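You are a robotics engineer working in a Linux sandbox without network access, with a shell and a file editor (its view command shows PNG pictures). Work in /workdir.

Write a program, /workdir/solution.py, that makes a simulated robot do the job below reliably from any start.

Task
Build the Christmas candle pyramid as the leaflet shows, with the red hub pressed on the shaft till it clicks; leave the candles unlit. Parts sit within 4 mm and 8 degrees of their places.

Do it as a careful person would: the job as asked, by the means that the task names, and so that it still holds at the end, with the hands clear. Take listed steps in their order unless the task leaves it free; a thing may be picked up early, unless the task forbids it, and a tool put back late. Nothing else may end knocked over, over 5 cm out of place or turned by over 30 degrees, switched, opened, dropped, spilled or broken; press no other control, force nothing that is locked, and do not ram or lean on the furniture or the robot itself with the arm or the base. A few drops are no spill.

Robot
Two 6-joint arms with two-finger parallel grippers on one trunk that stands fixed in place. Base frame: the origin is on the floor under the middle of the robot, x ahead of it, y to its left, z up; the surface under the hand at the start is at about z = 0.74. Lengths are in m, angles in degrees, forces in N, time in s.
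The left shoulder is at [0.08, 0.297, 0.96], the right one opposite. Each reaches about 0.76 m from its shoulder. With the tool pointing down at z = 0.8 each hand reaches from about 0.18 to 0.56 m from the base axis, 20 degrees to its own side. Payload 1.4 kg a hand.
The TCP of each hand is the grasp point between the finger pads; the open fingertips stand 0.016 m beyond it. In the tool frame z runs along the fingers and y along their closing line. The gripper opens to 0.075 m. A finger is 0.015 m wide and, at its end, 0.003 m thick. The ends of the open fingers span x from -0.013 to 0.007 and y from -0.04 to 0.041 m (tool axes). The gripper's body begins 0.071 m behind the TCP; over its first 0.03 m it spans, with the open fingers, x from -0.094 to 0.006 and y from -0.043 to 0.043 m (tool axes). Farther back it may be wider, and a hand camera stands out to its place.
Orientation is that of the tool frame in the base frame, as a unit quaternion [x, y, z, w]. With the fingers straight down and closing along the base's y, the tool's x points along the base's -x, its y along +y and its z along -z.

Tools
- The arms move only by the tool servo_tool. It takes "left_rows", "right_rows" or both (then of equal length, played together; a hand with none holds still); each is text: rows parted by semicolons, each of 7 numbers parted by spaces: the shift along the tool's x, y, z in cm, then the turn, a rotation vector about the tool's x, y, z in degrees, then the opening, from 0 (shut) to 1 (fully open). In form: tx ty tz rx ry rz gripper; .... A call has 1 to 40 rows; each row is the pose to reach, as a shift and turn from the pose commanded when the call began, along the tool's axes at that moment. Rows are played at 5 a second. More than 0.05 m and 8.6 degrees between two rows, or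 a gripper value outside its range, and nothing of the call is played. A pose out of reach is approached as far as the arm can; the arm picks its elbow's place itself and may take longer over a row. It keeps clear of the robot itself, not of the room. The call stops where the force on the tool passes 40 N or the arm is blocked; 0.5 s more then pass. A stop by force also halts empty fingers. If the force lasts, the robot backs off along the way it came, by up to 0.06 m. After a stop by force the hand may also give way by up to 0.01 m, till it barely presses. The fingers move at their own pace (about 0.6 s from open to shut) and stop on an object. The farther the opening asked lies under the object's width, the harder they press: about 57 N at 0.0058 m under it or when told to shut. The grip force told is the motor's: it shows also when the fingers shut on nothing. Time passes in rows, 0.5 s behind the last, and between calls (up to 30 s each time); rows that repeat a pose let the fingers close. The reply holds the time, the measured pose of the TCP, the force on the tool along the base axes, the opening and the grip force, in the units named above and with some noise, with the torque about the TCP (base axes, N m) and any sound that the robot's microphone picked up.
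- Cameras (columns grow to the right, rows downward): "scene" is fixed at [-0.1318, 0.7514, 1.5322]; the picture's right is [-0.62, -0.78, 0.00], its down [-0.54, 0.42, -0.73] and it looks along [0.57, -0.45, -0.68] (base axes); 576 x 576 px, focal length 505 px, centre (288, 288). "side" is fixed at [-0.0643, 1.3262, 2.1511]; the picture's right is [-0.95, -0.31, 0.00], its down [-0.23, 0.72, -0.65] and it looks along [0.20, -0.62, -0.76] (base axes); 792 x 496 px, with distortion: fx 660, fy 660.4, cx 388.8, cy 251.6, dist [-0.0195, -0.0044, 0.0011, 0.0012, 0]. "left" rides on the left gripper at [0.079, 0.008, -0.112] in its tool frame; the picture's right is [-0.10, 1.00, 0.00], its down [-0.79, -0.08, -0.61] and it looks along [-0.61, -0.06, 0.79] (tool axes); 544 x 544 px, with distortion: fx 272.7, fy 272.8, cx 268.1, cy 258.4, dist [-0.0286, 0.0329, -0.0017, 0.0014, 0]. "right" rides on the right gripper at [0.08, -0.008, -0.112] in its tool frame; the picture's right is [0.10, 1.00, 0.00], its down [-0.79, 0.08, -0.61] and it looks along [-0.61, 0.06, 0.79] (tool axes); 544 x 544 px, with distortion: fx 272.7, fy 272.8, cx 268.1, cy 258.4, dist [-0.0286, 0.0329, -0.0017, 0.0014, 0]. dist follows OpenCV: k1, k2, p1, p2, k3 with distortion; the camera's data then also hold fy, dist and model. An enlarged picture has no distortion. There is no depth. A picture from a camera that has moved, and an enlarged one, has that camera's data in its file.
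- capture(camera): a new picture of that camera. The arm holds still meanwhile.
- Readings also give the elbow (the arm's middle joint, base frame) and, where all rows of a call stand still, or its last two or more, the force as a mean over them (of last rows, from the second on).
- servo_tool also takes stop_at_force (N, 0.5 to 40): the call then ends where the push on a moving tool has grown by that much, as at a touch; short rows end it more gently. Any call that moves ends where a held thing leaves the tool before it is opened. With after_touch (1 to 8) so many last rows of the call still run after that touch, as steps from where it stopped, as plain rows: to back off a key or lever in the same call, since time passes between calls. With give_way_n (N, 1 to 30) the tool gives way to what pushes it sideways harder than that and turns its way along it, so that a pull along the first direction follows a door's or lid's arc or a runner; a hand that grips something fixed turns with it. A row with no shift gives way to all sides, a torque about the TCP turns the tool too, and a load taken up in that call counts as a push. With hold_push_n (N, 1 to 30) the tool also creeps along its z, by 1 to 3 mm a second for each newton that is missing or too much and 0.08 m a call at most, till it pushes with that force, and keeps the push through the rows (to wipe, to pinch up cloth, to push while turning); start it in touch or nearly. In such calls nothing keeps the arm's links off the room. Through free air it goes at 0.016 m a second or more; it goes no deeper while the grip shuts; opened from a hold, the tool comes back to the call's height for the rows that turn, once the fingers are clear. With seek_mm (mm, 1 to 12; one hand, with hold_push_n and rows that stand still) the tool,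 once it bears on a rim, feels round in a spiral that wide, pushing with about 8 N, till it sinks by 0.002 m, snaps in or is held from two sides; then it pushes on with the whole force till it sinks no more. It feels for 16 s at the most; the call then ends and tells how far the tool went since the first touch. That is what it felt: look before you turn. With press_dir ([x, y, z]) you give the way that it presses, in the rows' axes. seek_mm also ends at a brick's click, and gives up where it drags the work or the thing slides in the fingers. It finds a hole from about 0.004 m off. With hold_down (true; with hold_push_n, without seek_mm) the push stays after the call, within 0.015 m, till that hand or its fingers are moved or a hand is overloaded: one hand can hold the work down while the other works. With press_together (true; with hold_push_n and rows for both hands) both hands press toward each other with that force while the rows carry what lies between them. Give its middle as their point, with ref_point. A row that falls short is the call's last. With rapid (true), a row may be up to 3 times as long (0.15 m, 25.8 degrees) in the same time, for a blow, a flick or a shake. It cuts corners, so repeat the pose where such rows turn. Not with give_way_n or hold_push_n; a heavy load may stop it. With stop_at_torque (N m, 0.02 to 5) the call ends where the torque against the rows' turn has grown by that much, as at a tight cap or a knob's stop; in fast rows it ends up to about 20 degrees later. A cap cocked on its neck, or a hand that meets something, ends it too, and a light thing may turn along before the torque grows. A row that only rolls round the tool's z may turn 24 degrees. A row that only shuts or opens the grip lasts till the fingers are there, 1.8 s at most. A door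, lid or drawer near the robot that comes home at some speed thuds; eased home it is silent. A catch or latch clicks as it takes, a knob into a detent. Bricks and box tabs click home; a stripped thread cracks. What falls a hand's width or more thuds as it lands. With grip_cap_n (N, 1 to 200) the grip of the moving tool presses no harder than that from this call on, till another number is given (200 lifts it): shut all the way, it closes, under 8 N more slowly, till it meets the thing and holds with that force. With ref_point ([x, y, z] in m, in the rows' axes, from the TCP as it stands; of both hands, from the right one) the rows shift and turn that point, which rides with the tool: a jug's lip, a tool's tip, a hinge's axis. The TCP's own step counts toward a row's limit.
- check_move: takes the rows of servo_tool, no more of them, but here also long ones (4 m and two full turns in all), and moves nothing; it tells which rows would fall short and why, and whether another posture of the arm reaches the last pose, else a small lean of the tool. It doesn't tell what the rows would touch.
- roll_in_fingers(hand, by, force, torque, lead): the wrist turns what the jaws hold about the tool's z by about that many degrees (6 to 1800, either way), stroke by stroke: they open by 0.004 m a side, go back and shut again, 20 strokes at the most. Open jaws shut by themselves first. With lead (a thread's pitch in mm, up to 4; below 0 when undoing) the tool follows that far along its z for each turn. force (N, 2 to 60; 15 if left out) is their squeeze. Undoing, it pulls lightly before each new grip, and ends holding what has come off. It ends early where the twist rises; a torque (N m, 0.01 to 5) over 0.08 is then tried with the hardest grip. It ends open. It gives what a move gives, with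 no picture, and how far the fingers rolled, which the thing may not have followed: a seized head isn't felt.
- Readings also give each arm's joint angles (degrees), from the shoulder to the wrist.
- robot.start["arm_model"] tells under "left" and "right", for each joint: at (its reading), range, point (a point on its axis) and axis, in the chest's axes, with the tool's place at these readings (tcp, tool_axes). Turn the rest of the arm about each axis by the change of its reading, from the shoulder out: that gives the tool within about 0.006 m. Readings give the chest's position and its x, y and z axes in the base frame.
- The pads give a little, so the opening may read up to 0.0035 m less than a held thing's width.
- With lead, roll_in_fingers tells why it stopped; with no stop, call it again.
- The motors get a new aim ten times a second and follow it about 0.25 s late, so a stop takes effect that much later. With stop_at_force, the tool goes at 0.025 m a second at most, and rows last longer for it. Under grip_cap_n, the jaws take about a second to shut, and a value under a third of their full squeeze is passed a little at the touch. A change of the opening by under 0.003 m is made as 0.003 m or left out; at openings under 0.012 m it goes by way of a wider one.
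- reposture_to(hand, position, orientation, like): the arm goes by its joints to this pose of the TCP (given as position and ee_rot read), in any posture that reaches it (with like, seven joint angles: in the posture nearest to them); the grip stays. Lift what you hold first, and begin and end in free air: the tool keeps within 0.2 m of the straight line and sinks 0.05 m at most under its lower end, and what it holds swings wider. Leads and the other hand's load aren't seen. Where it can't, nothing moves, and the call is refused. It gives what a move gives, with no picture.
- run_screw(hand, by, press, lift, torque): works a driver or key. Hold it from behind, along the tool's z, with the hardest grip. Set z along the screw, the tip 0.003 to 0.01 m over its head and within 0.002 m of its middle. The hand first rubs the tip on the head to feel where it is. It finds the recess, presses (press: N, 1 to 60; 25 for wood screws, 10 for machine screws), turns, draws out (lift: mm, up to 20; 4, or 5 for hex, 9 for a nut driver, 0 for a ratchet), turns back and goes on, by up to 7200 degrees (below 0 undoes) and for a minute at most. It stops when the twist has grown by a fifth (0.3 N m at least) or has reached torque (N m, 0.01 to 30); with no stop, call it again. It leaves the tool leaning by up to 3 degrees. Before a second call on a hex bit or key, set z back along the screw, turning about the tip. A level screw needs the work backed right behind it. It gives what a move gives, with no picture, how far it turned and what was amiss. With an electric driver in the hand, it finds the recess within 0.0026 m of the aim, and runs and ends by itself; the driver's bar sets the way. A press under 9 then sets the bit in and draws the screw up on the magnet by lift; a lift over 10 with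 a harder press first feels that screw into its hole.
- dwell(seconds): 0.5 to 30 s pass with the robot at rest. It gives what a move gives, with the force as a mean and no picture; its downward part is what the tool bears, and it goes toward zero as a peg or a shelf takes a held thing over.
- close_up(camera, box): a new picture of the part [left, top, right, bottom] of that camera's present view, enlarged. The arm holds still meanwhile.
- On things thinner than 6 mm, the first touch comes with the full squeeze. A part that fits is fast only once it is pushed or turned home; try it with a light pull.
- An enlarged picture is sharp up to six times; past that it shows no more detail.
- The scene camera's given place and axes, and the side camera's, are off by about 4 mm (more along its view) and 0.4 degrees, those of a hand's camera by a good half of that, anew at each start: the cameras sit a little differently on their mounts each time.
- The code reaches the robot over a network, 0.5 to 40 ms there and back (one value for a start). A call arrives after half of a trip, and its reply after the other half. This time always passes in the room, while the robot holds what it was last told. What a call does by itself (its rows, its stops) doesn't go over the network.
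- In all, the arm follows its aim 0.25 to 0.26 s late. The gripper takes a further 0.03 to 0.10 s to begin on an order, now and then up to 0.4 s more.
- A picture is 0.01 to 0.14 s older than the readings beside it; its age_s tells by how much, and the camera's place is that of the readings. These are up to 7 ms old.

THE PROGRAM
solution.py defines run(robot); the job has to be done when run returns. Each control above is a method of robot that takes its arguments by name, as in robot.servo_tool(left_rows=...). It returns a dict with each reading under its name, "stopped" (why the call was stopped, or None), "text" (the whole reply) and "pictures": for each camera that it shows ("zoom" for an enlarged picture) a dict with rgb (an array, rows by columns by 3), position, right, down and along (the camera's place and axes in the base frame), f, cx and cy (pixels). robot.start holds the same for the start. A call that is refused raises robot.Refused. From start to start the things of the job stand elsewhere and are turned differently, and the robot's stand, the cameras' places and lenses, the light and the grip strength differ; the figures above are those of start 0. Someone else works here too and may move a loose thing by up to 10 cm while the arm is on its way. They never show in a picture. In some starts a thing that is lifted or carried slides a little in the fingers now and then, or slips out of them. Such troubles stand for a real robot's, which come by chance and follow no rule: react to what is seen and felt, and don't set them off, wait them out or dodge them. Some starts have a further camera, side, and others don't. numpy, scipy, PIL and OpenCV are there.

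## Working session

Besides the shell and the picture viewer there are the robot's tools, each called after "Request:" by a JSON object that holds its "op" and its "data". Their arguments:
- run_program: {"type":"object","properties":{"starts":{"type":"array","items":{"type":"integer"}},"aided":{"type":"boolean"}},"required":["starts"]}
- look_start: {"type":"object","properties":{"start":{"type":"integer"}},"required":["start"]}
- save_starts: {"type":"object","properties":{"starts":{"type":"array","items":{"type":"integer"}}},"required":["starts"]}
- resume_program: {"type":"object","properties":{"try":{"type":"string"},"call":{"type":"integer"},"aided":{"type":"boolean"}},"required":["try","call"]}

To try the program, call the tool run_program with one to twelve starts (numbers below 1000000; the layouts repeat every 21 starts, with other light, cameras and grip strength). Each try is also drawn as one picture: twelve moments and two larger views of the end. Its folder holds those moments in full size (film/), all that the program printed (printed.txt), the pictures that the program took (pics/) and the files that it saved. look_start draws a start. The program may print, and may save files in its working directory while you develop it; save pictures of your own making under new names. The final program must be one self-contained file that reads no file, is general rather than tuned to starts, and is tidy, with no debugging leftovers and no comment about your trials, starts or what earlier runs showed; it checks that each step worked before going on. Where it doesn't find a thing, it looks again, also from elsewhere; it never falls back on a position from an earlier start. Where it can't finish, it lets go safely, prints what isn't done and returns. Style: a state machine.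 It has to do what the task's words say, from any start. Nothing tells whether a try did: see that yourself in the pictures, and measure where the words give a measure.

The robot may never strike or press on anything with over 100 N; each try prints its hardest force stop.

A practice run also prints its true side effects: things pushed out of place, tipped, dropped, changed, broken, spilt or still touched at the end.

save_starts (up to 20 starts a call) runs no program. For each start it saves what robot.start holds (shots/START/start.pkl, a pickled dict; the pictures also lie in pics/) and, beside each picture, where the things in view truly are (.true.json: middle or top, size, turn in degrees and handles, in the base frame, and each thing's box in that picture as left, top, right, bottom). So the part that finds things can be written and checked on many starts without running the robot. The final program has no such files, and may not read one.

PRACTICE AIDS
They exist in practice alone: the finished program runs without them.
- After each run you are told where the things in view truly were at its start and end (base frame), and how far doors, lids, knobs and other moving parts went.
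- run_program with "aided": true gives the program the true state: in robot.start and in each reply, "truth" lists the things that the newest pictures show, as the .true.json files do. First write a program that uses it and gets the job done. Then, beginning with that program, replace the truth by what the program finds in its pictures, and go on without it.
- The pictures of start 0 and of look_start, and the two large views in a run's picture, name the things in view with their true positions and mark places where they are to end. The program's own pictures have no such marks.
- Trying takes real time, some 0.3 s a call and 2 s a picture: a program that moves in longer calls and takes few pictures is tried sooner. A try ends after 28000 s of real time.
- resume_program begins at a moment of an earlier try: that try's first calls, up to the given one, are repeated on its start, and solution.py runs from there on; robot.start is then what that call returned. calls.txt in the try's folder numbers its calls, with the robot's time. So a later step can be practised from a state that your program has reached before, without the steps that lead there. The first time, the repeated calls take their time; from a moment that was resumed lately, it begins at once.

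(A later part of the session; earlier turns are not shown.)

```bash
cd /workdir && mkdir -p dev/old/r039 && cp src/*.py dev/old/r039/ && for d in runs/039_start*; do echo "--- $d"; awk '/^== /{st=$2" "$4} /^   route/{rt=$2} /^!! /{print st, rt, substr($0,11,140)}' $d/dev.txt; done
```

```text
--- runs/039_start105
put 550 candle  Blocked('it does not go in') 
put 756 candle  Blocked('it does not go in') 
put 845 candle  Blocked('it does not go in') 
uncover 1024 candle  NoRoute('no grip brings the candle to its place') 
uncover 1066 candle  NoRoute('no grip brings the candle to its place') 
uncover 1105 candle  NoRoute('no grip brings the candle to its place') 
uncover 1144 candle  NoRoute('no grip brings the candle to its place') 
uncover 1183 candle  NoRoute('no grip brings the candle to its place') 
uncover 1222 candle  NoRoute('no grip brings the candle to its place') 
uncover 1261 candle  NoRoute('no grip brings the candle to its place') 
uncover 1303 candle  NoRoute('no grip brings the candle to its place') 
uncover 1342 candle  NoRoute('no grip brings the candle to its place') 
uncover 1381 candle  NoRoute('no grip brings the candle to its place') 
--- runs/039_start106
put 530 candle  Blocked('it does not go in') 
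put 662 candle  Blocked('it does not go in') 
uncover 968 candle  NoRoute('no grip brings the candle to its place') 
uncover 1010 candle  NoRoute('no grip brings the candle to its place') 
uncover 1049 candle  NoRoute('no grip brings the candle to its place') 
uncover 1088 candle  NoRoute('no grip brings the candle to its place') 
uncover 1127 candle  NoRoute('no grip brings the candle to its place') 
uncover 1169 candle  NoRoute('no grip brings the candle to its place') 
uncover 1208 candle  NoRoute('no grip brings the candle to its place') 
uncover 1250 candle  NoRoute('no grip brings the candle to its place') 
uncover 1289 candle  NoRoute('no grip brings the candle to its place') 
uncover 1331 candle  NoRoute('no grip brings the candle to its place') 
--- runs/039_start112
--- runs/039_start113
--- runs/039_start114
hand_over 960 paddle  NoWay('out of reach') 
--- runs/039_start115
plan 98 snowman  NoWay('no free place for the hand') 
plan 104 snowman  NoWay('no free place for the hand') 
plan 116 snowman  NoWay('no free place for the hand') 
plan 125 snowman  NoWay('no free place for the hand') 
take 272 tree  Blocked('the fingers do not get round the tree') 
hand_over 386 tree  Lost('the tree is not where it was') 
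hand_over 398 tree  Lost('the tree is not where it was') 
hand_over 411 tree  Lost('the tree is not where it was') 
take 958 hub  Lost('the hub is not where it was') 
--- runs/039_start117
--- runs/039_start118
--- runs/039_start121
take 380 cross  Stopped('stopped in row 6 (right hand): the held thing left the tool; the commanded pose is now the measured one') 
--- runs/039_start122
put 582 candle  Blocked('it does not go in') 
take 938 paddle  Short('the arm has fallen short') 
--- runs/039_start124
--- runs/039_start125
```

View /workdir/runs/039_start122/film.png

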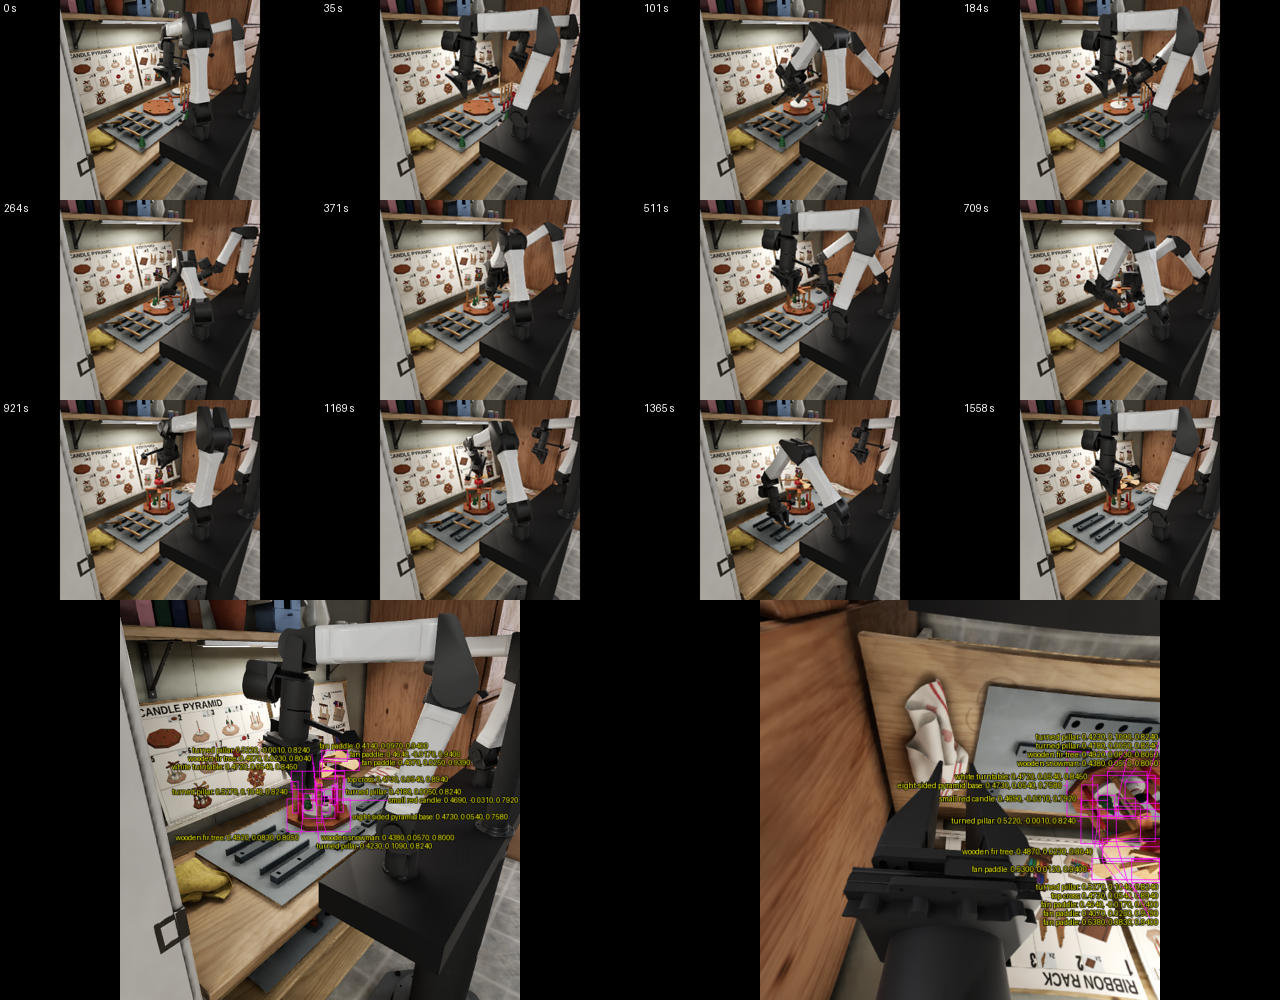

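```bash
cd /workdir && awk '/^== /{n=$4} n>=395 && n<=570' runs/039_start105/dev.txt | grep -vE '^       (base|turntable)|confirm|hover' | cut -c1-150 | head -150
```

```text
== verify call 439 cpu 85
== choose call 439 cpu 85
== plan call 439 cpu 85
   route candle 10.3 [('left', 15, array([ 0.,  0., 56.]))] turn 75 8.0s
== steer call 439 cpu 93
   stroke base base left lean 27 at [ -2.76 100.69  27.17] 75 [0. 0. 0.] share 1.00 9.2
     look 103 tray 0.87/379 | l  -0.8   1.3  -1.0   0.1   0.2   0.2 m4
     look 104 tray 0.94/335 | l   0.6  -0.5   0.8   0.0  -0.2  -0.0 m3
   grasp near [0.91 0.22 1.1 ] [-0.53  1.3   1.49]
     look 105 tray 0.91/335 | l  -0.3   0.1   0.4  -0.0  -0.0   0.0 m1
   grasp miss [-0.58  0.44  1.41] [-3.37  1.4   3.74]
   width 10.5 8.0
   lag [ 0.35 -6.8  -0.  ] [-1.42  3.8   1.48]
   lag [ 2.02 -1.65 -0.  ] [-2.31  5.2   0.86]
   lag [ 2.02 -1.65 -0.  ] [-2.31  5.2   0.86]
   steered 74.54810715603465 [-2.28  3.28  0.  ] [ 3.14 -0.8   3.56]
     look 106 tray 0.72/348 | l   1.5  -1.4  -1.4  -0.3  -0.0   0.1 m12
   moved [-1.35  3.31  0.01] [ 0.    0.01 74.79]
== choose call 459 cpu 93
== plan call 459 cpu 93
   route candle 12.9 [('left', 15, array([-0.,  0., 56.]))] turn 0 3.6s
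== take call 459 cpu 97
     look 107 tray 0.68/482 | l  -0.2  -1.3   1.3  -0.1   0.0   0.0 m5
       candle    0.86/64   -0.7   0.0  -0.1  -0.0   0.0   0.0 | sd   1.0   0.4   1.3   0.4   1.0   2.5
     look 108 tray 0.66/466 | l   0.5   0.4   0.2   0.1  -0.1  -0.0 m1
       candle    0.80/84    0.2  -0.3   0.1   0.0   0.0   0.0 | sd   0.9   0.3   1.1   0.3   0.9   2.5
   grasp miss [ 0.2  -0.93  0.36] [0.78 0.2  1.31]
   width 12.7 14.0
   lifted [ 1.06  0.1  -3.18]
     look 109 tray 0.76/462 | l  -0.0  -0.7   0.4   0.1   0.1   0.1 m4
       candle    0.71/55   -1.0   0.8   1.1  -1.9  -3.9  -0.7 | sd   0.9   0.2   1.7   0.6   0.5   1.5
== plan call 471 cpu 97
   route candle 12.8 [] turn 0 0.0s
== put call 471 cpu 97
   put left lean 19 [20.98 85.41  5.6 ] 12.8
   eyes 2 [array([ 0.05,  0.17, -0.98]), array([ 0.91, -0.05, -0.4 ])] 0.2763042285722434
     look 110 tray 0.90/380 | l   2.7  -1.0   1.2   0.1  -0.2   0.2 m15 | r   1.6   0.6   0.1  -0.1  -0.0   0.0 m5
       candle    0.66/192   3.4  -0.0  -0.7  -0.3   5.9   0.1 | sd   0.3   0.7   0.4   0.9   0.4   2.0
   at [ -0.47   1.94 -17.16] [ 5.6   0.53 -0.01] short [ 1.82 -1.11 -0.79] [ 1.17 -0.2   1.52]
     look 111 tray 0.94/164 | l   1.2   0.6  -0.3   0.2  -0.0   0.2 m5 | r   0.2   0.0   0.4   0.0  -0.1  -0.0 m5
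       candle    0.51/168   0.1  -0.3   0.2   0.1   0.6   0.2 | sd   0.3   0.5   0.3   0.7   0.4   2.0
     look 112 WIDE tray 0.95/164 | l   1.2   0.5  -0.3   0.2  -0.0   0.2 m6 | r   0.1   0.0   0.4   0.0  -0.1  -0.0 m5
       candle    0.64/158   0.2  -1.0   0.4   3.1   1.3  -0.6 | sd   0.3   0.7   0.4   1.4   0.4   5.5
   at [-0.39 -0.63 -3.46] [ 1.31  2.78 -0.01] short [ 0.03 -0.6   0.36] [ 6.42  1.8  -1.09]
     look 113 tray 0.96/127 | l   1.5  -1.8   0.1   0.1  -0.1  -0.0 m4 | r   0.0   0.1   0.1   0.0  -0.0   0.0 m0
       candle    0.54/134   0.2  -0.1   0.1   0.2   0.2  -0.1 | sd   0.3   0.6   0.6   1.3   0.4   5.5
     look 114 WIDE tray 0.96/127 | l   1.5  -1.7   0.1   0.1  -0.1  -0.0 m4 | r  -0.0   0.1   0.1   0.0  -0.0   0.0 m0
       candle    0.67/116  -0.2   1.3   1.0  -0.6   0.1  -0.4 | sd   0.3   0.7   0.9   1.7   0.5   7.5
   at [-0.42  0.42  3.24] [ 0.05 -0.57  0.  ] short [-1.54 -1.2  -0.94] [-1.19 -0.5  -0.42]
     look 115 tray 0.96/97 | l   1.2  -1.0   0.4   0.0  -0.0   0.0 m3 | r  -0.0   0.0   0.0   0.0  -0.0   0.0 m0
       candle    0.66/87    0.0  -0.3   0.3   0.3   0.1  -0.0 | sd   0.4   0.7   0.7   1.7   0.5   7.4
   at [ 0.07 -0.1  13.9 ] [ 0.05 -0.08  0.  ] short [ 0.45 -1.18  2.67] [5.85 0.59 2.9 ]
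     look 116 tray 0.93/399 | l   1.9  -0.5   0.0   0.1  -0.2   0.1 m7 | r   0.3   0.2  -0.3   0.0   0.0  -0.1 m3
       candle    0.78/232   0.0  -0.5   1.2   0.4  -0.0  -0.0 | sd   0.3   0.5   0.4   0.5   0.3   6.2
   final [ 0.48 -0.24  0.57 -0.01 -0.4   0.  ] at [85.11  0.53  5.43]
== verify call 496 cpu 99
== choose call 496 cpu 99
== steer call 496 cpu 100
   stroke base base left lean 28 at [ -2.76 101.36  26.33] -75 [0. 0. 0.] share 1.00 11.8
     look 117 tray 0.71/306 | l   1.2  -2.3  -0.1  -0.2  -0.1  -0.0 m8
     look 118 tray 0.78/292 | l   0.2   0.6  -0.5  -0.0   0.1   0.1 m4
   grasp near [ 1.49 -0.33 -0.85] [-1.32  1.4   1.38]
     look 119 tray 0.81/274 | l  -0.2  -0.9   0.4   0.0   0.0  -0.1 m4
   grasp miss [-0.63  0.86  1.44] [-0.05 -1.7   2.8 ]
   width 10.8 8.0
   lag [ 8.18 -0.59 -0.  ] [-8.3  -2.5   5.35]
   lag [ 6.98  0.79 -0.  ] [-11.16   0.7    9.31]
   lag [ 6.27  0.62 -0.  ] [-12.41   1.9   11.78]
   steered -72.69467507520008 [-6.04 -0.84  0.  ] [-1.3   1.2   5.68]
     look 120 tray 0.84/374 | l  -0.6  -1.0  -0.6   0.1   0.0  -0.1 m4
   moved [ 5.89 -1.41  0.01] [  0.     0.   -67.73]
== steer call 517 cpu 101
   stroke base base left lean 28 at [  -2.76 -101.36   26.33] -7 [0. 0. 0.] share 1.00 12.6
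     look 121 tray 0.61/125 | l  -0.9  -0.8  -0.3  -0.2  -0.1   0.1 m5
     look 122 tray 0.85/116 | l   0.1   0.1  -0.8   0.0  -0.0   0.0 m2
   grasp near [-0.44 -1.83 -1.21] [ 2.81 -2.7  -0.45]
     look 123 tray 0.85/117 | l  -0.0   0.5  -0.6  -0.1   0.0   0.1 m3
   grasp near [-0.83 -0.13 -1.99] [-4.91  2.9   0.92]
     look 124 tray 0.89/116 | l  -0.1  -0.7   0.7  -0.1  -0.1  -0.0 m4
   grasp miss [1.76 0.47 2.12] [-5.52  3.11  1.01]
   width 10.8 8.0
   lag [-6.39  1.24 -0.  ] [ 8.03 -2.91 -1.66]
   lag [-2.11  1.65 -0.  ] [ 6.81 -3.01 -0.88]
   lag [-2.11  1.65 -0.  ] [ 6.81 -3.01 -0.88]
   steered -5.403439490603168 [ 0.38 -2.59 -0.  ] [-0.33  1.7   1.7 ]
     look 125 tray 0.88/160 | l  -0.0   0.3  -1.0  -0.1   0.0   0.1 m3
   moved [-1.65 -1.37  0.01] [-0.    0.   -4.31]
== choose call 539 cpu 102
== plan call 539 cpu 102
   route candle 12.9 [('left', 15, array([-0.,  0., 56.]))] turn 0 3.7s
== take call 539 cpu 105
     look 126 tray 0.76/382 | l   0.4  -0.2   0.7  -0.1  -0.0   0.1 m2
       candle    0.92/62    0.2   0.3   0.1   0.1   0.2   0.0 | sd   0.3   1.0   1.3   1.0   0.3   2.5
     look 127 tray 0.68/382 | l   0.1   1.0   0.7   0.1   0.1   0.0 m3
       candle    0.76/84   -0.2  -0.1  -0.3  -0.1   0.1   0.0 | sd   0.2   0.9   1.1   0.9   0.3   2.5
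   grasp miss [-1.52 -0.53  1.96] [-0.13 -0.    1.8 ]
   width 12.7 14.0
   lifted [ 0.13 -0.5  -2.  ]
     look 128 tray 0.71/339 | l   0.0   0.5   1.3   0.1   0.1  -0.1 m7
       candle    0.70/43   -0.9   0.1   1.4   0.1  -4.0   0.1 | sd   0.9   0.2   1.7   0.6   0.4   1.5
== plan call 550 cpu 106
   route candle 12.8 [] turn 0 0.0s
== put call 550 cpu 106
   put left lean 19 [-1.08 85.67  5.87] 12.8
   eyes 2 [array([ 0.04,  0.17, -0.98]), array([ 0.58,  0.77, -0.28])] 0.340290680169613
     look 129 tray 0.76/589 | l   2.7  -1.2   0.8  -0.0  -0.3   0.2 m13 | r  -0.5   0.0  -1.9  -0.1   0.1   0.0 m4
       candle    0.77/186  -5.6  -3.6  -2.9   3.0  -2.1   1.7 | sd   0.5   0.3   0.3   0.8   0.6   2.0
   at [ -5.8   -7.88 -15.22] [-1.67  4.18  0.01] short [ 0.88 -3.8  -0.63] [-8.49 -1.49 -0.75]
     look 130 tray 0.83/274 | l   1.7   0.6   0.1   0.1  -0.2   0.2 m6 | r   0.1  -0.2  -0.0   0.0  -0.0  -0.0 m2
       candle    0.80/171  -0.3  -0.2  -0.1   0.3   0.0   0.2 | sd   0.4   0.3   0.3   0.8   0.5   2.0
   at [-2.96 -1.7  -5.33] [-0.25  0.62  0.  ] short [-1.01 -1.26 -1.07] [-8.91 -1.39  0.15]
     look 131 tray 0.85/274 | l   1.0   0.0   0.2  -0.0  -0.1   0.0 m3 | r   0.1  -0.1  -0.1   0.0  -0.0  -0.0 m1
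       candle    0.78/170   0.1   0.1  -0.0  -0.0   0.2  -0.0 | sd   0.4   0.3   0.3   0.8   0.5   2.1
   at [-1.15  0.33 -5.97] [ 0.35  0.03 -0.  ] short [-0.32 -0.77 -0.88] [-8.7  -1.99 -0.15]
     look 132 tray 0.84/259 | l   0.8  -0.3   0.0  -0.1  -0.1   0.1 m1 | r   0.0  -0.1  -0.0   0.0  -0.0  -0.0 m0
       candle    0.71/159  -0.2  -0.1  -0.2   0.1  -0.2   0.0 | sd   0.4   0.3   0.5   0.8   0.5   2.1
   at [-1.23  0.52  1.31] [ 0.24  0.24 -0.  ] short [-0.98 -0.47 -2.43] [-6.1  -2.69 -0.31]
     look 133 tray 0.84/271 | l   1.0   0.1  -0.0   0.0  -0.1   0.1 m2 | r  -0.0  -0.1  -0.1   0.0   0.0  -0.0 m0
       candle    0.77/171  -0.1  -0.1   0.1   0.1  -0.0   0.0 | sd   0.4   0.2   0.3   0.9   0.5   2.1
   at [-1.86  0.56 -4.66] [0.04 0.28 0.  ] short [-0.94 -0.85 -0.2 ] [-0.4  -0.1   0.19]
     look 134 tray 0.85/258 | l   0.9   1.2   0.2   0.0  -0.1   0.1 m3 | r   0.0  -0.1  -0.1   0.0  -0.0  -0.0 m0
       candle    0.75/157   0.3   0.2   0.3  -0.1   0.4  -0.1 | sd   0.5   0.3   0.5   0.9   0.5   2.2
   at [-1.59  1.16  1.48] [ 0.75  0.36 -0.  ] short [-1.28 -0.42 -2.82] [6.34 1.09 3.81]
     look 135 tray 0.84/270 | l   1.1   0.3  -0.1   0.0  -0.1   0.1 m3 | r  -0.0  -0.1  -0.1   0.0   0.0  -0.0 m1
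       candle    0.77/171   0.2   0.1  -0.1  -0.1   0.1  -0.0 | sd   0.5   0.3   0.3   0.9   0.5   2.2
   at [-0.49  0.31 -4.65] [ 0.38 -0.03 -0.  ] short [-0.17 -1.38  0.23] [3.49 1.3  0.56]
     look 136 tray 0.87/261 | l   0.9  -1.2   0.4  -0.0  -0.2   0.0 m3 | r  -0.0  -0.0  -0.1   0.0  -0.0   0.0 m0
       candle    0.73/154   0.8   0.3   0.4  -0.3   0.5  -0.1 | sd   0.4   0.3   0.5   0.9   0.5   2.2
   at [-1.1  2.6  1.5] [ 0.83  0.19 -0.  ] short [-1.1  -0.4  -2.13] [-7.73 -1.99  1.67]
     look 137 tray 0.85/275 | l   1.3  -0.0   0.4   0.0  -0.1   0.1 m3 | r  -0.0  -0.0  -0.1   0.0   0.0  -0.0 m0
       candle    0.80/167   0.2   0.3   0.0  -0.2   0.2  -0.1 | sd   0.4   0.3   0.3   0.9   0.4   2.2
   at [-1.21  1.24 -6.03] [ 0.34 -0.03 -0.  ] short [-0.74 -0.65 -0.47] [3.8  1.5  0.17]
     look 138 tray 0.86/261 | l   0.5  -0.1   0.0  -0.0  -0.1   0.1 m1 | r  -0.0  -0.0  -0.1  -0.0   0.0   0.0 m0
       candle    0.71/144  -0.1  -0.1   0.1   0.1  -0.2   0.0 | sd   0.5   0.3   0.6   0.9   0.5   2.3
   at [-1.67  2.53  1.48] [ 0.49  0.47 -0.  ] short [-1.91  0.74 -2.49] [6.07 1.49 2.  ]
     look 139 tray 0.85/272 | l   0.8  -0.3   0.1  -0.0  -0.1   0.1 m3 | r  -0.0  -0.1  -0.1   0.0   0.0  -0.0 m1
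       candle    0.80/168   0.4   0.2  -0.3  -0.1   0.2  -0.1 | sd   0.4   0.3   0.3   0.9   0.4   2.3
   at [-1.13  2.12 -6.14] [ 0.45  0.08 -0.  ] short [-1.18 -0.24 -1.36] [-7.02 -1.99  0.78]
     look 140 tray 0.84/272 | l   0.4  -0.4  -0.9   0.0  -0.0  -0.0 m6 | r  -0.1   0.0  -0.1   0.0   0.0  -0.0 m0
       candle    0.79/169   0.3  -0.0  -0.3   0.0   0.0   0.0 | sd   0.4   0.3   0.3   0.9   0.4   2.3
   at [ 0.48  0.76 -5.71] [-0.02 -0.07 -0.  ] short [ 0.15 -0.14 -0.76] [-5.62 -1.79  0.8 ]
     look 141 tray 0.82/260 | l   0.7   2.0   0.6   0.1  -0.3   0.2 m7 | r   0.1  -0.1  -0.1  -0.0   0.0  -0.0 m1
       candle    0.69/159  -0.6   0.1  -0.2  -0.0  -0.3  -0.0 | sd   0.5   0.3   0.5   0.9   0.5   2.4
   at [-1.69 -1.86  1.03] [-0.03  0.79  0.  ] short [-0.9  -0.81 -2.08] [-4.93 -0.4   1.72]
     look 142 tray 0.85/269 | l   1.0   0.4   0.7   0.0  -0.1   0.1 m4 | r  -0.0  -0.1  -0.1   0.0   0.0  -0.0 m0
       candle    0.79/172   0.0  -0.1   0.3   0.1   0.1   0.0 | sd   0.4   0.3   0.3   0.9   0.5   2.4
   at [-1.28 -0.63 -5.01] [ 0.19  0.23 -0.  ] short [-1.14 -1.73 -0.89] [-0.92 -0.    1.08]
     look 143 tray 0.85/261 | l   1.0  -1.6   0.5  -0.1  -0.1  -0.0 m4 | r  -0.0  -0.0  -0.0   0.0   0.0  -0.0 m0
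       candle    0.72/159  -0.4  -0.2  -0.2   0.2  -0.4   0.1 | sd   0.5   0.3   0.5   0.9   0.5   2.4
   at [-0.25  1.84  1.01] [0.05 0.4  0.  ] short [-0.63  0.31 -3.37] [-7.53 -2.49  1.67]
```

```bash
cd /workdir && awk '/^== /{n=$4} n>=550 && n<=551' runs/039_start105/dev.txt | cut -c1-150 | head -60; cat dev/lm.py; rm -f tmp/a.png; cd dev && python3 lm.py 420 4 039_start105:129.2 039_start105:129.3 039_start105:132.1 039_start105:132.2 039_start105:136.1 039_start105:136.2 039_start105:143.1 039_start105:143.2
```

```text
== plan call 550 cpu 106
   route candle 12.8 [] turn 0 0.0s
== put call 550 cpu 106
   put left lean 19 [-1.08 85.67  5.87] 12.8
   eyes 2 [array([ 0.04,  0.17, -0.98]), array([ 0.58,  0.77, -0.28])] 0.340290680169613
     look 129 tray 0.76/589 | l   2.7  -1.2   0.8  -0.0  -0.3   0.2 m13 | r  -0.5   0.0  -1.9  -0.1   0.1   0.0 m4
       candle    0.77/186  -5.6  -3.6  -2.9   3.0  -2.1   1.7 | sd   0.5   0.3   0.3   0.8   0.6   2.0
       base      0.92/564   0.9  -0.2   0.0   0.0  -0.0  -0.1 | sd   0.2   0.2   0.0   0.0   0.0   0.1
   at [ -5.8   -7.88 -15.22] [-1.67  4.18  0.01] short [ 0.88 -3.8  -0.63] [-8.49 -1.49 -0.75]
      hover [ 0.02 -1.54 -1.51] droop [0. 0. 0.] warp [-1.79  0.39 -0.45]
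      hover [-0.85 -0.87 -0.39] droop [ 0.01 -0.61 -0.61] warp [-1.79  0.39 -0.45]
     look 130 tray 0.83/274 | l   1.7   0.6   0.1   0.1  -0.2   0.2 m6 | r   0.1  -0.2  -0.0   0.0  -0.0  -0.0 m2
       candle    0.80/171  -0.3  -0.2  -0.1   0.3   0.0   0.2 | sd   0.4   0.3   0.3   0.8   0.5   2.0
       base      0.92/242   0.1   0.1   0.0   0.0   0.0  -0.1 | sd   0.2   0.2   0.0   0.0   0.0   0.1
   at [-2.96 -1.7  -5.33] [-0.25  0.62  0.  ] short [-1.01 -1.26 -1.07] [-8.91 -1.39  0.15]
      hover [1.73 0.44 1.91] droop [-0.33 -0.96 -0.76] warp [-1.62  0.16 -0.37]
      hover [-0.86 -0.04 -1.22] droop [ 0.36 -0.79  0.  ] warp [-1.62  0.16 -0.37]
     look 131 tray 0.85/274 | l   1.0   0.0   0.2  -0.0  -0.1   0.0 m3 | r   0.1  -0.1  -0.1   0.0  -0.0  -0.0 m1
       candle    0.78/170   0.1   0.1  -0.0  -0.0   0.2  -0.0 | sd   0.4   0.3   0.3   0.8   0.5   2.1
       base      0.92/237   0.0   0.1   0.0   0.0   0.0  -0.0 | sd   0.2   0.2   0.0   0.0   0.0   0.1
   at [-1.15  0.33 -5.97] [ 0.35  0.03 -0.  ] short [-0.32 -0.77 -0.88] [-8.7  -1.99 -0.15]
     look 132 tray 0.84/259 | l   0.8  -0.3   0.0  -0.1  -0.1   0.1 m1 | r   0.0  -0.1  -0.0   0.0  -0.0  -0.0 m0
       candle    0.71/159  -0.2  -0.1  -0.2   0.1  -0.2   0.0 | sd   0.4   0.3   0.5   0.8   0.5   2.1
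       base      0.80/205   0.1  -0.0   0.0   0.0   0.0   0.1 | sd   0.2   0.2   0.0   0.0   0.0   0.2
   at [-1.23  0.52  1.31] [ 0.24  0.24 -0.  ] short [-0.98 -0.47 -2.43] [-6.1  -2.69 -0.31]
      hover [-0.99 -0.42 -0.11] droop [ 0.02 -0.8  -0.49] warp [-1.78  0.4  -0.3 ]
     look 133 tray 0.84/271 | l   1.0   0.1  -0.0   0.0  -0.1   0.1 m2 | r  -0.0  -0.1  -0.1   0.0   0.0  -0.0 m0
       candle    0.77/171  -0.1  -0.1   0.1   0.1  -0.0   0.0 | sd   0.4   0.2   0.3   0.9   0.5   2.1
       base      0.91/226  -0.1  -0.0   0.0   0.0   0.0  -0.0 | sd   0.2   0.2   0.0   0.0   0.0   0.1
   at [-1.86  0.56 -4.66] [0.04 0.28 0.  ] short [-0.94 -0.85 -0.2 ] [-0.4  -0.1   0.19]
     look 134 tray 0.85/258 | l   0.9   1.2   0.2   0.0  -0.1   0.1 m3 | r   0.0  -0.1  -0.1   0.0  -0.0  -0.0 m0
       candle    0.75/157   0.3   0.2   0.3  -0.1   0.4  -0.1 | sd   0.5   0.3   0.5   0.9   0.5   2.2
       base      0.90/194   0.0  -0.1   0.0   0.0   0.0  -0.0 | sd   0.2   0.2   0.0   0.0   0.0   0.2
   at [-1.59  1.16  1.48] [ 0.75  0.36 -0.  ] short [-1.28 -0.42 -2.82] [6.34 1.09 3.81]
      hover [ 0.22 -0.09  0.81] droop [-0.38 -0.97 -0.53] warp [-1.91 -0.12 -0.46]
     look 135 tray 0.84/270 | l   1.1   0.3  -0.1   0.0  -0.1   0.1 m3 | r  -0.0  -0.1  -0.1   0.0   0.0  -0.0 m1
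       candle    0.77/171   0.2   0.1  -0.1  -0.1   0.1  -0.0 | sd   0.5   0.3   0.3   0.9   0.5   2.2
       base      0.95/218  -0.0  -0.1   0.0   0.0   0.0  -0.0 | sd   0.2   0.2   0.0   0.0   0.0   0.1
   at [-0.49  0.31 -4.65] [ 0.38 -0.03 -0.  ] short [-0.17 -1.38  0.23] [3.49 1.3  0.56]
     look 136 tray 0.87/261 | l   0.9  -1.2   0.4  -0.0  -0.2   0.0 m3 | r  -0.0  -0.0  -0.1   0.0  -0.0   0.0 m0
       candle    0.73/154   0.8   0.3   0.4  -0.3   0.5  -0.1 | sd   0.4   0.3   0.5   0.9   0.5   2.2
       base      0.90/191   0.1   0.3  -0.0   0.0   0.0   0.1 | sd   0.2   0.2   0.0   0.0   0.0   0.2
   at [-1.1  2.6  1.5] [ 0.83  0.19 -0.  ] short [-1.1  -0.4  -2.13] [-7.73 -1.99  1.67]
      hover [-0.69  0.36 -0.65] droop [-0.29 -1.01 -0.2 ] warp [-1.62  0.34 -0.47]
     look 137 tray 0.85/275 | l   1.3  -0.0   0.4   0.0  -0.1   0.1 m3 | r  -0.0  -0.0  -0.1   0.0   0.0  -0.0 m0
       candle    0.80/167   0.2   0.3   0.0  -0.2   0.2  -0.1 | sd   0.4   0.3   0.3   0.9   0.4   2.2
       base      0.97/228  -0.0  -0.0   0.0   0.0   0.0  -0.1 | sd   0.2   0.2   0.0   0.0   0.0   0.1
   at [-1.21  1.24 -6.03] [ 0.34 -0.03 -0.  ] short [-0.74 -0.65 -0.47] [3.8  1.5  0.17]
     look 138 tray 0.86/261 | l   0.5  -0.1   0.0  -0.0  -0.1   0.1 m1 | r  -0.0  -0.0  -0.1  -0.0   0.0   0.0 m0
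       candle    0.71/144  -0.1  -0.1   0.1   0.1  -0.2   0.0 | sd   0.5   0.3   0.6   0.9   0.5   2.3
       base      0.92/190  -0.1  -0.1  -0.0   0.0   0.0   0.1 | sd   0.2   0.2   0.0   0.0   0.0   0.2
   at [-1.67  2.53  1.48] [ 0.49  0.47 -0.  ] short [-1.91  0.74 -2.49] [6.07 1.49 2.  ]
      hover [-0.54  0.86 -0.76] droop [-0.57 -0.86 -0.47] warp [-1.64  0.15 -0.71]
     look 139 tray 0.85/272 | l   0.8  -0.3   0.1  -0.0  -0.1   0.1 m3 | r  -0.0  -0.1  -0.1   0.0   0.0  -0.0 m1
       candle    0.80/168   0.4   0.2  -0.3  -0.1   0.2  -0.1 | sd   0.4   0.3   0.3   0.9   0.4   2.3
       base      0.99/221   0.0  -0.0   0.0   0.0   0.0  -0.0 | sd   0.2   0.2   0.0   0.0   0.0   0.1
   at [-1.13  2.12 -6.14] [ 0.45  0.08 -0.  ] short [-1.18 -0.24 -1.36] [-7.02 -1.99  0.78]
      hover [0.85 1.01 1.99] droop [-0.78 -0.52 -0.77] warp [-1.56  0.38 -0.57]
      hover [ 0.6  -0.24 -0.31] droop [-0.44 -0.12  0.03] warp [-1.56  0.38 -0.57]
     look 140 tray 0.84/272 | l   0.4  -0.4  -0.9   0.0  -0.0  -0.0 m6 | r  -0.1   0.0  -0.1   0.0   0.0  -0.0 m0
# lm.py SIZE COLS run:look[.view] ... -> tmp/a.png
import sys,cv2,glob,numpy as np
size=int(sys.argv[1]); cols=int(sys.argv[2]); ims=[]
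for arg in sys.argv[3:]:
    if ':' in arg: r,a=arg.split(':'); run='/workdir/runs/'+r
    else: a=arg
    if a[0]=='p':
        ims.append(cv2.imread(glob.glob(f'{run}/pics/{int(a[1:]):03d}_*.png')[0])); continue
    k,*w=a.split('.'); im=cv2.imread(f'{run}/look{int(k):03d}.jpg'); n=im.shape[1]//im.shape[0]
    for i in (map(int,w) if w else range(n)):
        t=im[:,i*im.shape[0]:(i+1)*im.shape[0]].copy(); cv2.putText(t,f'{run.split("start")[1]}:{k}.{i}',(4,20),0,.7,(0,255,255),2); ims.append(t)
ims=[cv2.resize(i,(size,size),interpolation=cv2.INTER_AREA) for i in ims]; ims+=[ims[0]*0]*(-len(ims)%cols)
cv2.imwrite('/workdir/tmp/a.png',np.vstack([np.hstack(ims[k:k+cols]) for k in range(0,len(ims),cols)]))
```

View /workdir/tmp/a.png

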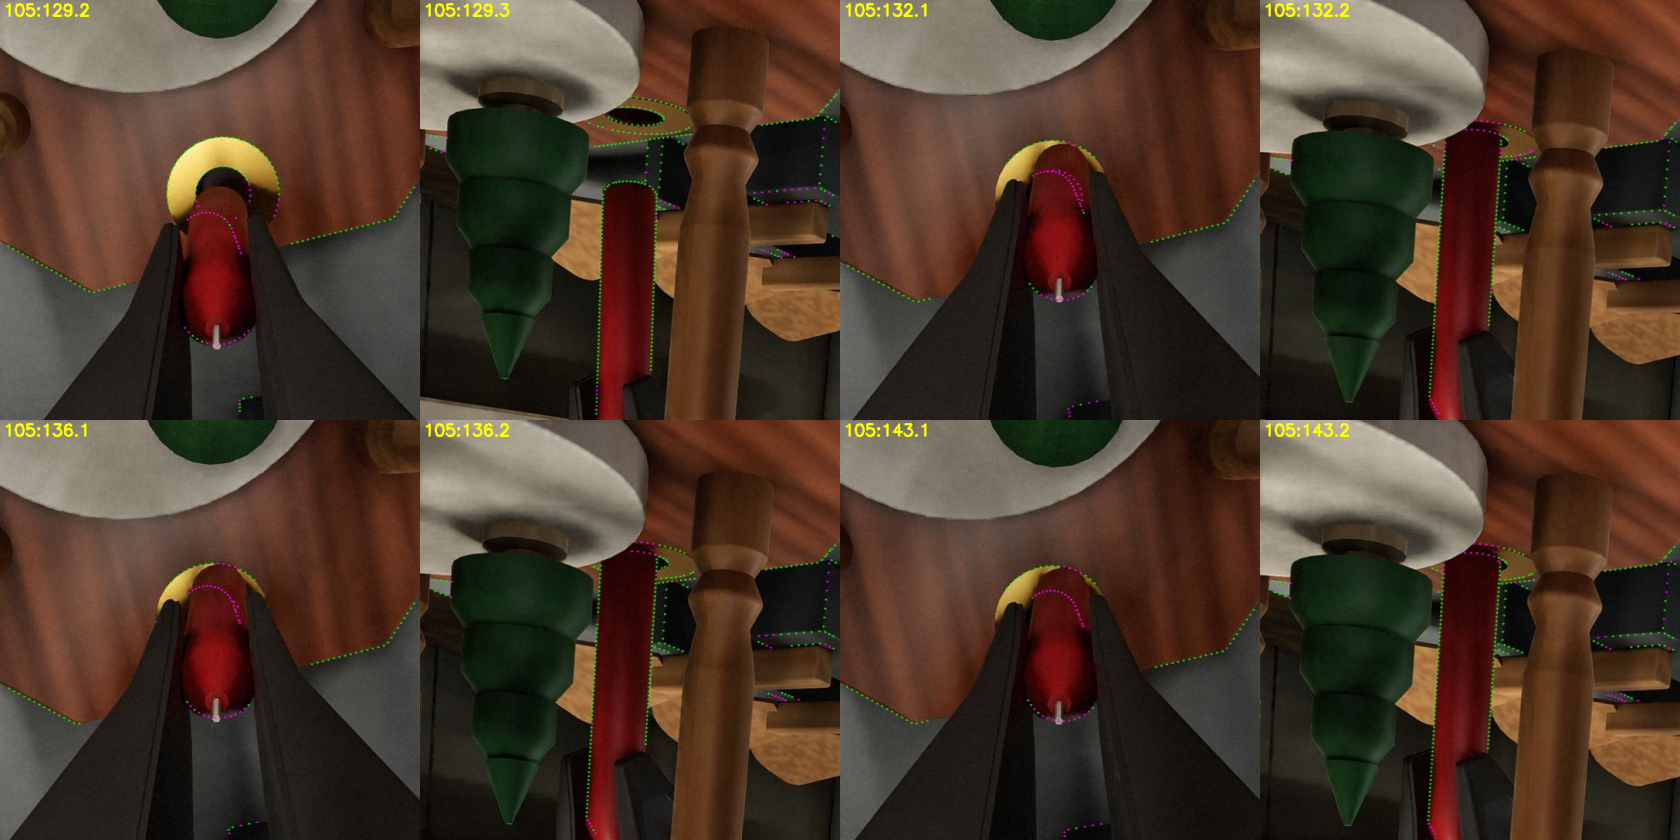

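```bash
cd /workdir && for s in 105 106 122; do echo "--- $s"; awk '/^   route candle/{on=1} /^   route hub/{on=0} on' runs/039_start$s/dev.txt | awk '/^== /{st=$2} /^== (put|take|lay|hand|recover|survey|uncover)/{print; n=0} /^   (put|eyes|final|regain|found|lifted|route)|^!!/{print} /^     look/{lk=$2} /^       candle/{ if (st=="put" && n++<1) print "   L"lk, $0; if (st=="take") last="   L"lk" "$0} /^== plan/{if(last) print last; last=""}' | cut -c1-125 | head -90; done
```

```text
--- 105
   route candle 10.3 [('left', 15, array([ 0.,  0., 56.]))] turn 75 8.0s
   route candle 12.9 [('left', 15, array([-0.,  0., 56.]))] turn 0 3.6s
== take call 459 cpu 97
   lifted [ 1.06  0.1  -3.18]
   L109        candle    0.71/55   -1.0   0.8   1.1  -1.9  -3.9  -0.7 | sd   0.9   0.2   1.7   0.6   0.5   1.5
   route candle 12.8 [] turn 0 0.0s
== put call 471 cpu 97
   put left lean 19 [20.98 85.41  5.6 ] 12.8
   eyes 2 [array([ 0.05,  0.17, -0.98]), array([ 0.91, -0.05, -0.4 ])] 0.2763042285722434
   L110        candle    0.66/192   3.4  -0.0  -0.7  -0.3   5.9   0.1 | sd   0.3   0.7   0.4   0.9   0.4   2.0
   final [ 0.48 -0.24  0.57 -0.01 -0.4   0.  ] at [85.11  0.53  5.43]
   route candle 12.9 [('left', 15, array([-0.,  0., 56.]))] turn 0 3.7s
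== take call 539 cpu 105
   lifted [ 0.13 -0.5  -2.  ]
   L128        candle    0.70/43   -0.9   0.1   1.4   0.1  -4.0   0.1 | sd   0.9   0.2   1.7   0.6   0.4   1.5
   route candle 12.8 [] turn 0 0.0s
== put call 550 cpu 106
   put left lean 19 [-1.08 85.67  5.87] 12.8
   eyes 2 [array([ 0.04,  0.17, -0.98]), array([ 0.58,  0.77, -0.28])] 0.340290680169613
   L129        candle    0.77/186  -5.6  -3.6  -2.9   3.0  -2.1   1.7 | sd   0.5   0.3   0.3   0.8   0.6   2.0
!! trouble Blocked('it does not go in') 
== recover call 652 cpu 111
   regain 0.28 [-1.36  0.89 12.53  4.48  2.27 -0.24]
== lay_down call 659 cpu 112
== survey call 664 cpu 112
   route candle 12.9 [('left', 15, array([-0.,  0., 56.]))] turn 0 5.0s
== take call 701 cpu 122
   lifted [-0.06  0.2  -2.3 ]
   L167        candle    0.77/47   -1.4  -0.0   1.2  -0.0  -4.2  -0.0 | sd   0.8   0.2   1.7   0.6   0.4   1.5
   route candle 12.8 [] turn 0 0.0s
== put call 716 cpu 123
   put left lean 19 [-0.31 84.98  6.  ] 12.8
   eyes 2 [array([-0.05,  0.16, -0.99]), array([ 0.95,  0.08, -0.31])] 0.2745506860657145
   L168        candle    0.72/179   1.7   0.2  -3.4  -0.2   3.7  -0.0 | sd   0.3   0.4   0.3   0.9   0.4   2.1
   final [ 0.4  -0.   -0.08 -0.08 -0.35  0.  ] at [-0.4  85.02  6.08]
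   route candle 12.5 [('left', 30, array([ 0.,  0., 56.]))] turn 0 2.0s
== take call 743 cpu 127
   lifted [-0.06 -0.8  -2.4 ]
   L177        candle    0.32/48    1.2   0.1   7.9   0.2   0.9  -0.0 | sd  14.0   6.0   8.9   5.2  13.8   5.3
   route candle 12.5 [] turn 0 0.0s
== put call 756 cpu 128
   put left lean 30 [  7.73 -84.99   5.96] 12.5
   eyes 2 [array([-0.05, -0.04, -1.  ]), array([ 0.81,  0.57, -0.15])] 0.2710648310707969
   L178        candle    0.76/185  -0.7  -1.8  -1.5   0.6  -1.4   0.3 | sd   0.4   0.4   0.3   1.2   0.5   1.9
!! trouble Blocked('it does not go in') 
== recover call 839 cpu 134
   regain 0.86 [-0.16  0.08  0.28 -1.15 -0.05 -0.36]
   route candle 12.3 [] turn 0 0.0s
== put call 845 cpu 135
   put left lean 34 [  9.4  -85.29   5.75] 12.3
   eyes 2 [array([-0.02, -0.  , -1.  ]), array([ 0.96,  0.25, -0.14])] 0.27132993009683665
   L207        candle    0.77/180   0.7   0.8   1.1   0.1   2.1   0.1 | sd   0.3   0.4   0.3   1.4   0.4   2.1
!! trouble Blocked('it does not go in') 
== recover call 940 cpu 139
   regain 0.80 [ 0.89  0.09 -0.26 -0.47 -1.16 -0.06]
   route candle 12.4 [] turn 0 0.0s
== put call 946 cpu 141
   put left lean 32 [  9.65 -84.73   5.78] 12.4
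   eyes 2 [array([-0.03, -0.02, -1.  ]), array([ 0.96,  0.25, -0.15])] 0.27177022047609867
   L229        candle    0.85/178   0.3   0.0   0.3   0.4   0.6   0.2 | sd   0.3   0.4   0.3   1.4   0.4   2.1
   final [-0.49 -0.43 -0.29 -0.27 -0.38 -0.  ] at [  0.51 -84.6    6.29]
== survey call 985 cpu 143
   route candle 0.0 [] turn 0 14.4s
== uncover call 1024 cpu 162
!! trouble NoRoute('no grip brings the candle to its place') 
== recover call 1024 cpu 162
== survey call 1025 cpu 162
   route candle 0.0 [] turn 0 15.7s
== uncover call 1066 cpu 175
!! trouble NoRoute('no grip brings the candle to its place') 
== recover call 1066 cpu 175
== survey call 1067 cpu 175
   route candle 0.0 [] turn 0 9.8s
== uncover call 1105 cpu 189
!! trouble NoRoute('no grip brings the candle to its place') 
== recover call 1105 cpu 189
== survey call 1106 cpu 189
   route candle 0.0 [] turn 0 17.7s
== uncover call 1144 cpu 202
!! trouble NoRoute('no grip brings the candle to its place') 
== recover call 1144 cpu 202
== survey call 1145 cpu 202
   route candle 0.0 [] turn 0 9.4s
== uncover call 1183 cpu 215
!! trouble NoRoute('no grip brings the candle to its place') 
== recover call 1183 cpu 215
== survey call 1184 cpu 215
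   route candle 0.0 [] turn 0 0.4s
== uncover call 1222 cpu 220
!! trouble NoRoute('no grip brings the candle to its place') 
--- 106
   route candle 10.3 [('right', 15, array([-0., -0., 56.]))] turn -75 9.8s
   route candle 12.9 [('right', 15, array([ 0.,  0., 56.]))] turn 0 8.4s
== take call 444 cpu 101
   lifted [ 0.73 -0.4  -2.29]
   L110        candle    0.79/62   -0.8  -0.3   1.8   0.0  -3.3  -0.1 | sd   0.8   0.2   1.6   0.5   0.4   1.5
   route candle 12.8 [] turn 0 0.0s
== put call 459 cpu 102
   put right lean 18 [ 29.   -83.55   5.67] 12.8
   eyes 2 [array([ 0.04, -0.17, -0.98]), array([ 0.89,  0.22, -0.4 ])] 0.2745640748131845
   L111        candle    0.69/186   2.0   0.1  -4.5  -0.0   3.0  -0.1 | sd   0.3   0.4   0.4   0.7   0.3   2.1
   final [ 0.09  0.32 -0.75  0.12 -0.37 -0.  ] at [85.27 -0.19  6.75]
   route candle 12.9 [('left', 15, array([-0.,  0., 56.]))] turn 0 4.4s
== take call 518 cpu 109
   lifted [ 3.24 -1.59 -1.84]
   L127        candle    0.71/48   -1.4  -0.1   1.5   0.6  -4.2   0.3 | sd   0.8   0.2   1.6   0.6   0.4   1.5
   route candle 12.8 [] turn 0 0.0s
== put call 530 cpu 109
   put left lean 19 [ 1.96 79.29  5.78] 12.8
   eyes 2 [array([ 0.08,  0.14, -0.99]), array([ 0.48,  0.78, -0.4 ])] 0.27441428211304375
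   L128        candle    0.81/180  -4.5  -1.0  -3.0   1.0  -2.2   0.8 | sd   0.6   0.3   0.3   0.8   0.6   2.0
!! trouble Blocked('it does not go in') 
== recover call 656 cpu 120
   regain 0.60 [-6.59 -6.92  9.35 -5.09  4.51  0.09]
   route candle 12.8 [] turn 0 0.0s
== put call 662 cpu 121
   put left lean 15 [ 1.39 78.05  5.8 ] 12.9
   eyes 2 [array([ 0.07,  0.2 , -0.98]), array([ 0.82, -0.18, -0.55])] 0.27406252970007916
   L177        candle    0.54/200  -3.9  -0.6   3.3   0.2  -0.7   0.1 | sd   0.4   0.6   0.6   0.9   0.6   2.4
!! trouble Blocked('it does not go in') 
== recover call 846 cpu 135
   regain 0.33 [  2.39   9.67 -12.12   7.91   0.78  -2.39]
== lay_down call 852 cpu 136
== survey call 857 cpu 137
   found candle 0.97 [  62.82 -260.92    6.19] tilt 88 yaw -90
   route candle 12.4 [('left', 42, array([-0.,  0., 56.]))] turn 0 3.3s
== take call 894 cpu 157
   lifted [ 0.44 -0.69 -2.29]
   L256        candle    0.83/174   1.2   0.3  -1.0  -0.1   1.6  -0.1 | sd   0.4   0.2   0.7   1.1   1.8   1.1
   route candle 12.1 [] turn 0 0.1s
== put call 906 cpu 157
   put left lean 43 [ 0.48 76.21  6.  ] 12.3
   eyes 2 [array([ 0.23, -0.77, -0.59]), array([ 0.48,  0.64, -0.6 ])] 0.3452443388495672
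   L257        candle    0.90/289   0.3  -0.0  -0.9   0.0  -0.9  -0.1 | sd   0.3   0.2   0.4   1.4   0.5   1.6
   final [ 0.34 -0.29 -0.48 -0.01 -0.08  0.  ] at [-0.34 85.28  6.48]
   route candle 12.9 [('right', 15, array([ 0.,  0., 56.]))] turn 0 4.0s
== take call 931 cpu 161
   lifted [-0.17  0.49 -2.8 ]
   L266        candle    0.36/42   -8.7   1.3   1.0  -0.5 -10.6   1.6 | sd   3.0   0.4   5.3   2.1   0.9   4.4
   route candle 12.8 [] turn 0 0.0s
== put call 943 cpu 162
   put right lean 15 [ -2.37 -92.99   5.9 ] 12.9
   eyes 2 [array([ 0.07, -0.23, -0.97]), array([ 0.8 ,  0.37, -0.47])] 0.27687366717955036
   L267        candle    0.69/180   0.5  -0.2  -1.2   0.0  -0.3   0.0 | sd   0.3   0.4   0.4   0.8   0.4   2.1
   final [-0.3   0.21 -0.51  0.   -0.02  0.  ] at [  0.3  -85.21   6.51]
   route candle 0.0 [] turn 0 0.3s
== uncover call 968 cpu 164
!! trouble NoRoute('no grip brings the candle to its place') 
== recover call 968 cpu 164
== survey call 969 cpu 164
   route candle 0.0 [] turn 0 0.3s
== uncover call 1010 cpu 173
!! trouble NoRoute('no grip brings the candle to its place') 
== recover call 1010 cpu 173
== survey call 1011 cpu 173
   route candle 0.0 [] turn 0 0.5s
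== uncover call 1049 cpu 182
!! trouble NoRoute('no grip brings the candle to its place') 
== recover call 1049 cpu 182
== survey call 1050 cpu 182
   route candle 0.0 [] turn 0 0.3s
== uncover call 1088 cpu 189
!! trouble NoRoute('no grip brings the candle to its place') 
== recover call 1088 cpu 189
== survey call 1089 cpu 189
   route candle 0.0 [] turn 0 0.3s
== uncover call 1127 cpu 194
!! trouble NoRoute('no grip brings the candle to its place') 
== recover call 1127 cpu 194
== survey call 1128 cpu 194
   route candle 0.0 [] turn 0 0.3s
== uncover call 1169 cpu 202
!! trouble NoRoute('no grip brings the candle to its place') 
== recover call 1169 cpu 202
== survey call 1170 cpu 202
   route candle 0.0 [] turn 0 0.3s
== uncover call 1208 cpu 210
!! trouble NoRoute('no grip brings the candle to its place') 
== recover call 1208 cpu 210
== survey call 1209 cpu 210
   route candle 0.0 [] turn 0 0.3s
--- 122
   route candle 10.3 [('right', 15, array([ 0.,  0., 56.]))] turn -75 11.9s
   route candle 12.9 [('right', 15, array([-0.,  0., 56.]))] turn 0 8.9s
== take call 436 cpu 100
   lifted [-0.38  0.19 -1.81]
   L109        candle    0.39/46   -6.7   0.6  -0.5   0.2  -9.9   2.1 | sd   2.8   0.6   5.2   2.0   0.8   4.4
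   route candle 12.9 [] turn 0 0.0s
== put call 449 cpu 101
   put right lean 15 [ 23.69 -84.19   5.63] 12.9
   eyes 2 [array([ 0.11, -0.21, -0.97]), array([ 0.93,  0.18, -0.31])] 0.2730253575966121
   L110        candle    0.74/179   0.2   0.1  -0.8  -0.4   0.1  -0.1 | sd   0.3   0.5   0.3   0.8   0.4   2.1
   final [ 0.31 -0.44 -0.26  0.11  0.29  0.  ] at [84.48 -0.17  6.26]
   route candle 12.9 [('left', 15, array([ 0.,  0., 56.]))] turn 0 4.1s
== take call 494 cpu 106
   lifted [ 0.14  0.9  -2.1 ]
   L121        candle    0.66/50   -1.2   0.3   1.7   0.2  -3.6   0.2 | sd   0.8   0.2   1.7   0.6   0.4   1.5
   route candle 12.8 [] turn 0 0.0s
== put call 505 cpu 107
   put left lean 18 [ 5.18 79.14  5.78] 12.8
   eyes 2 [array([ 0.05,  0.17, -0.98]), array([ 0.88, -0.36, -0.32])] 0.2730000964454763
   L122        candle    0.67/186   2.0   0.3  -3.9  -0.2   3.8  -0.1 | sd   0.3   0.4   0.3   0.8   0.4   2.1
   final [-0.38 -0.19 -0.27  0.11  0.28 -0.  ] at [ 0.37 85.21  6.27]
   route candle 12.9 [('right', 15, array([ 0., -0., 56.]))] turn 0 3.4s
== take call 530 cpu 112
   lifted [ 0.22  0.9  -1.6 ]
   L131        candle    0.41/39   -5.6   0.1  -2.1   0.1  -6.1   0.2 | sd   2.9   0.4   5.3   1.9   1.1   4.8
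   route candle 12.9 [] turn 0 0.0s
== put call 545 cpu 113
   put right lean 15 [ -3.68 -90.72   5.74] 12.9
   eyes 2 [array([ 0.1 , -0.21, -0.97]), array([ 0.8 ,  0.24, -0.54])] 0.2770296992941318
   L132        candle    0.66/178   1.0  -0.6  -2.3   0.3   0.0   0.1 | sd   0.3   0.4   0.4   0.9   0.4   2.1
   final [-0.6   0.24 -0.28  0.23  0.15 -0.  ] at [  0.61 -85.21   6.28]
   route candle 12.9 [('right', 15, array([ 0.,  0., 56.]))] turn 0 2.6s
== take call 570 cpu 118
   lifted [-1.18 -0.71 -1.41]
   L142        candle    0.44/39   -8.7   1.2   1.0  -1.2 -10.0  -0.9 | sd   2.5   0.4   4.6   2.0   0.7   4.3
   route candle 12.9 [] turn 0 0.0s
== put call 582 cpu 118
   put right lean 15 [-84.12  -1.23   5.88] 12.9
   eyes 2 [array([-0.22,  0.06, -0.97]), array([ 0.43, -0.81, -0.4 ])] 0.2755590310304392
   L143        candle    0.71/184   3.4   2.9  -0.2  -2.2   3.5  -0.7 | sd   0.6   0.6   0.5   0.8   0.9   2.1
!! trouble Blocked('it does not go in') 
== recover call 756 cpu 129
   regain 0.84 [-6.06  8.76  4.87  9.4   6.24  0.83]
   route candle 12.7 [] turn 0 0.0s
== put call 762 cpu 130
   put right lean 22 [-82.19  -0.43   5.79] 12.7
   eyes 2 [array([-0.16,  0.02, -0.99]), array([ 0.44, -0.81, -0.39])] 0.27586139665463577
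   L192        candle    0.77/164   1.2   1.1   0.6  -1.0   1.6  -0.4 | sd   0.4   0.4   0.5   1.0   0.7   2.4
   final [ 0.13  0.36  0.18  0.53  0.06 -0.  ] at [-85.11  -0.37   5.82]
== survey call 797 cpu 133
```

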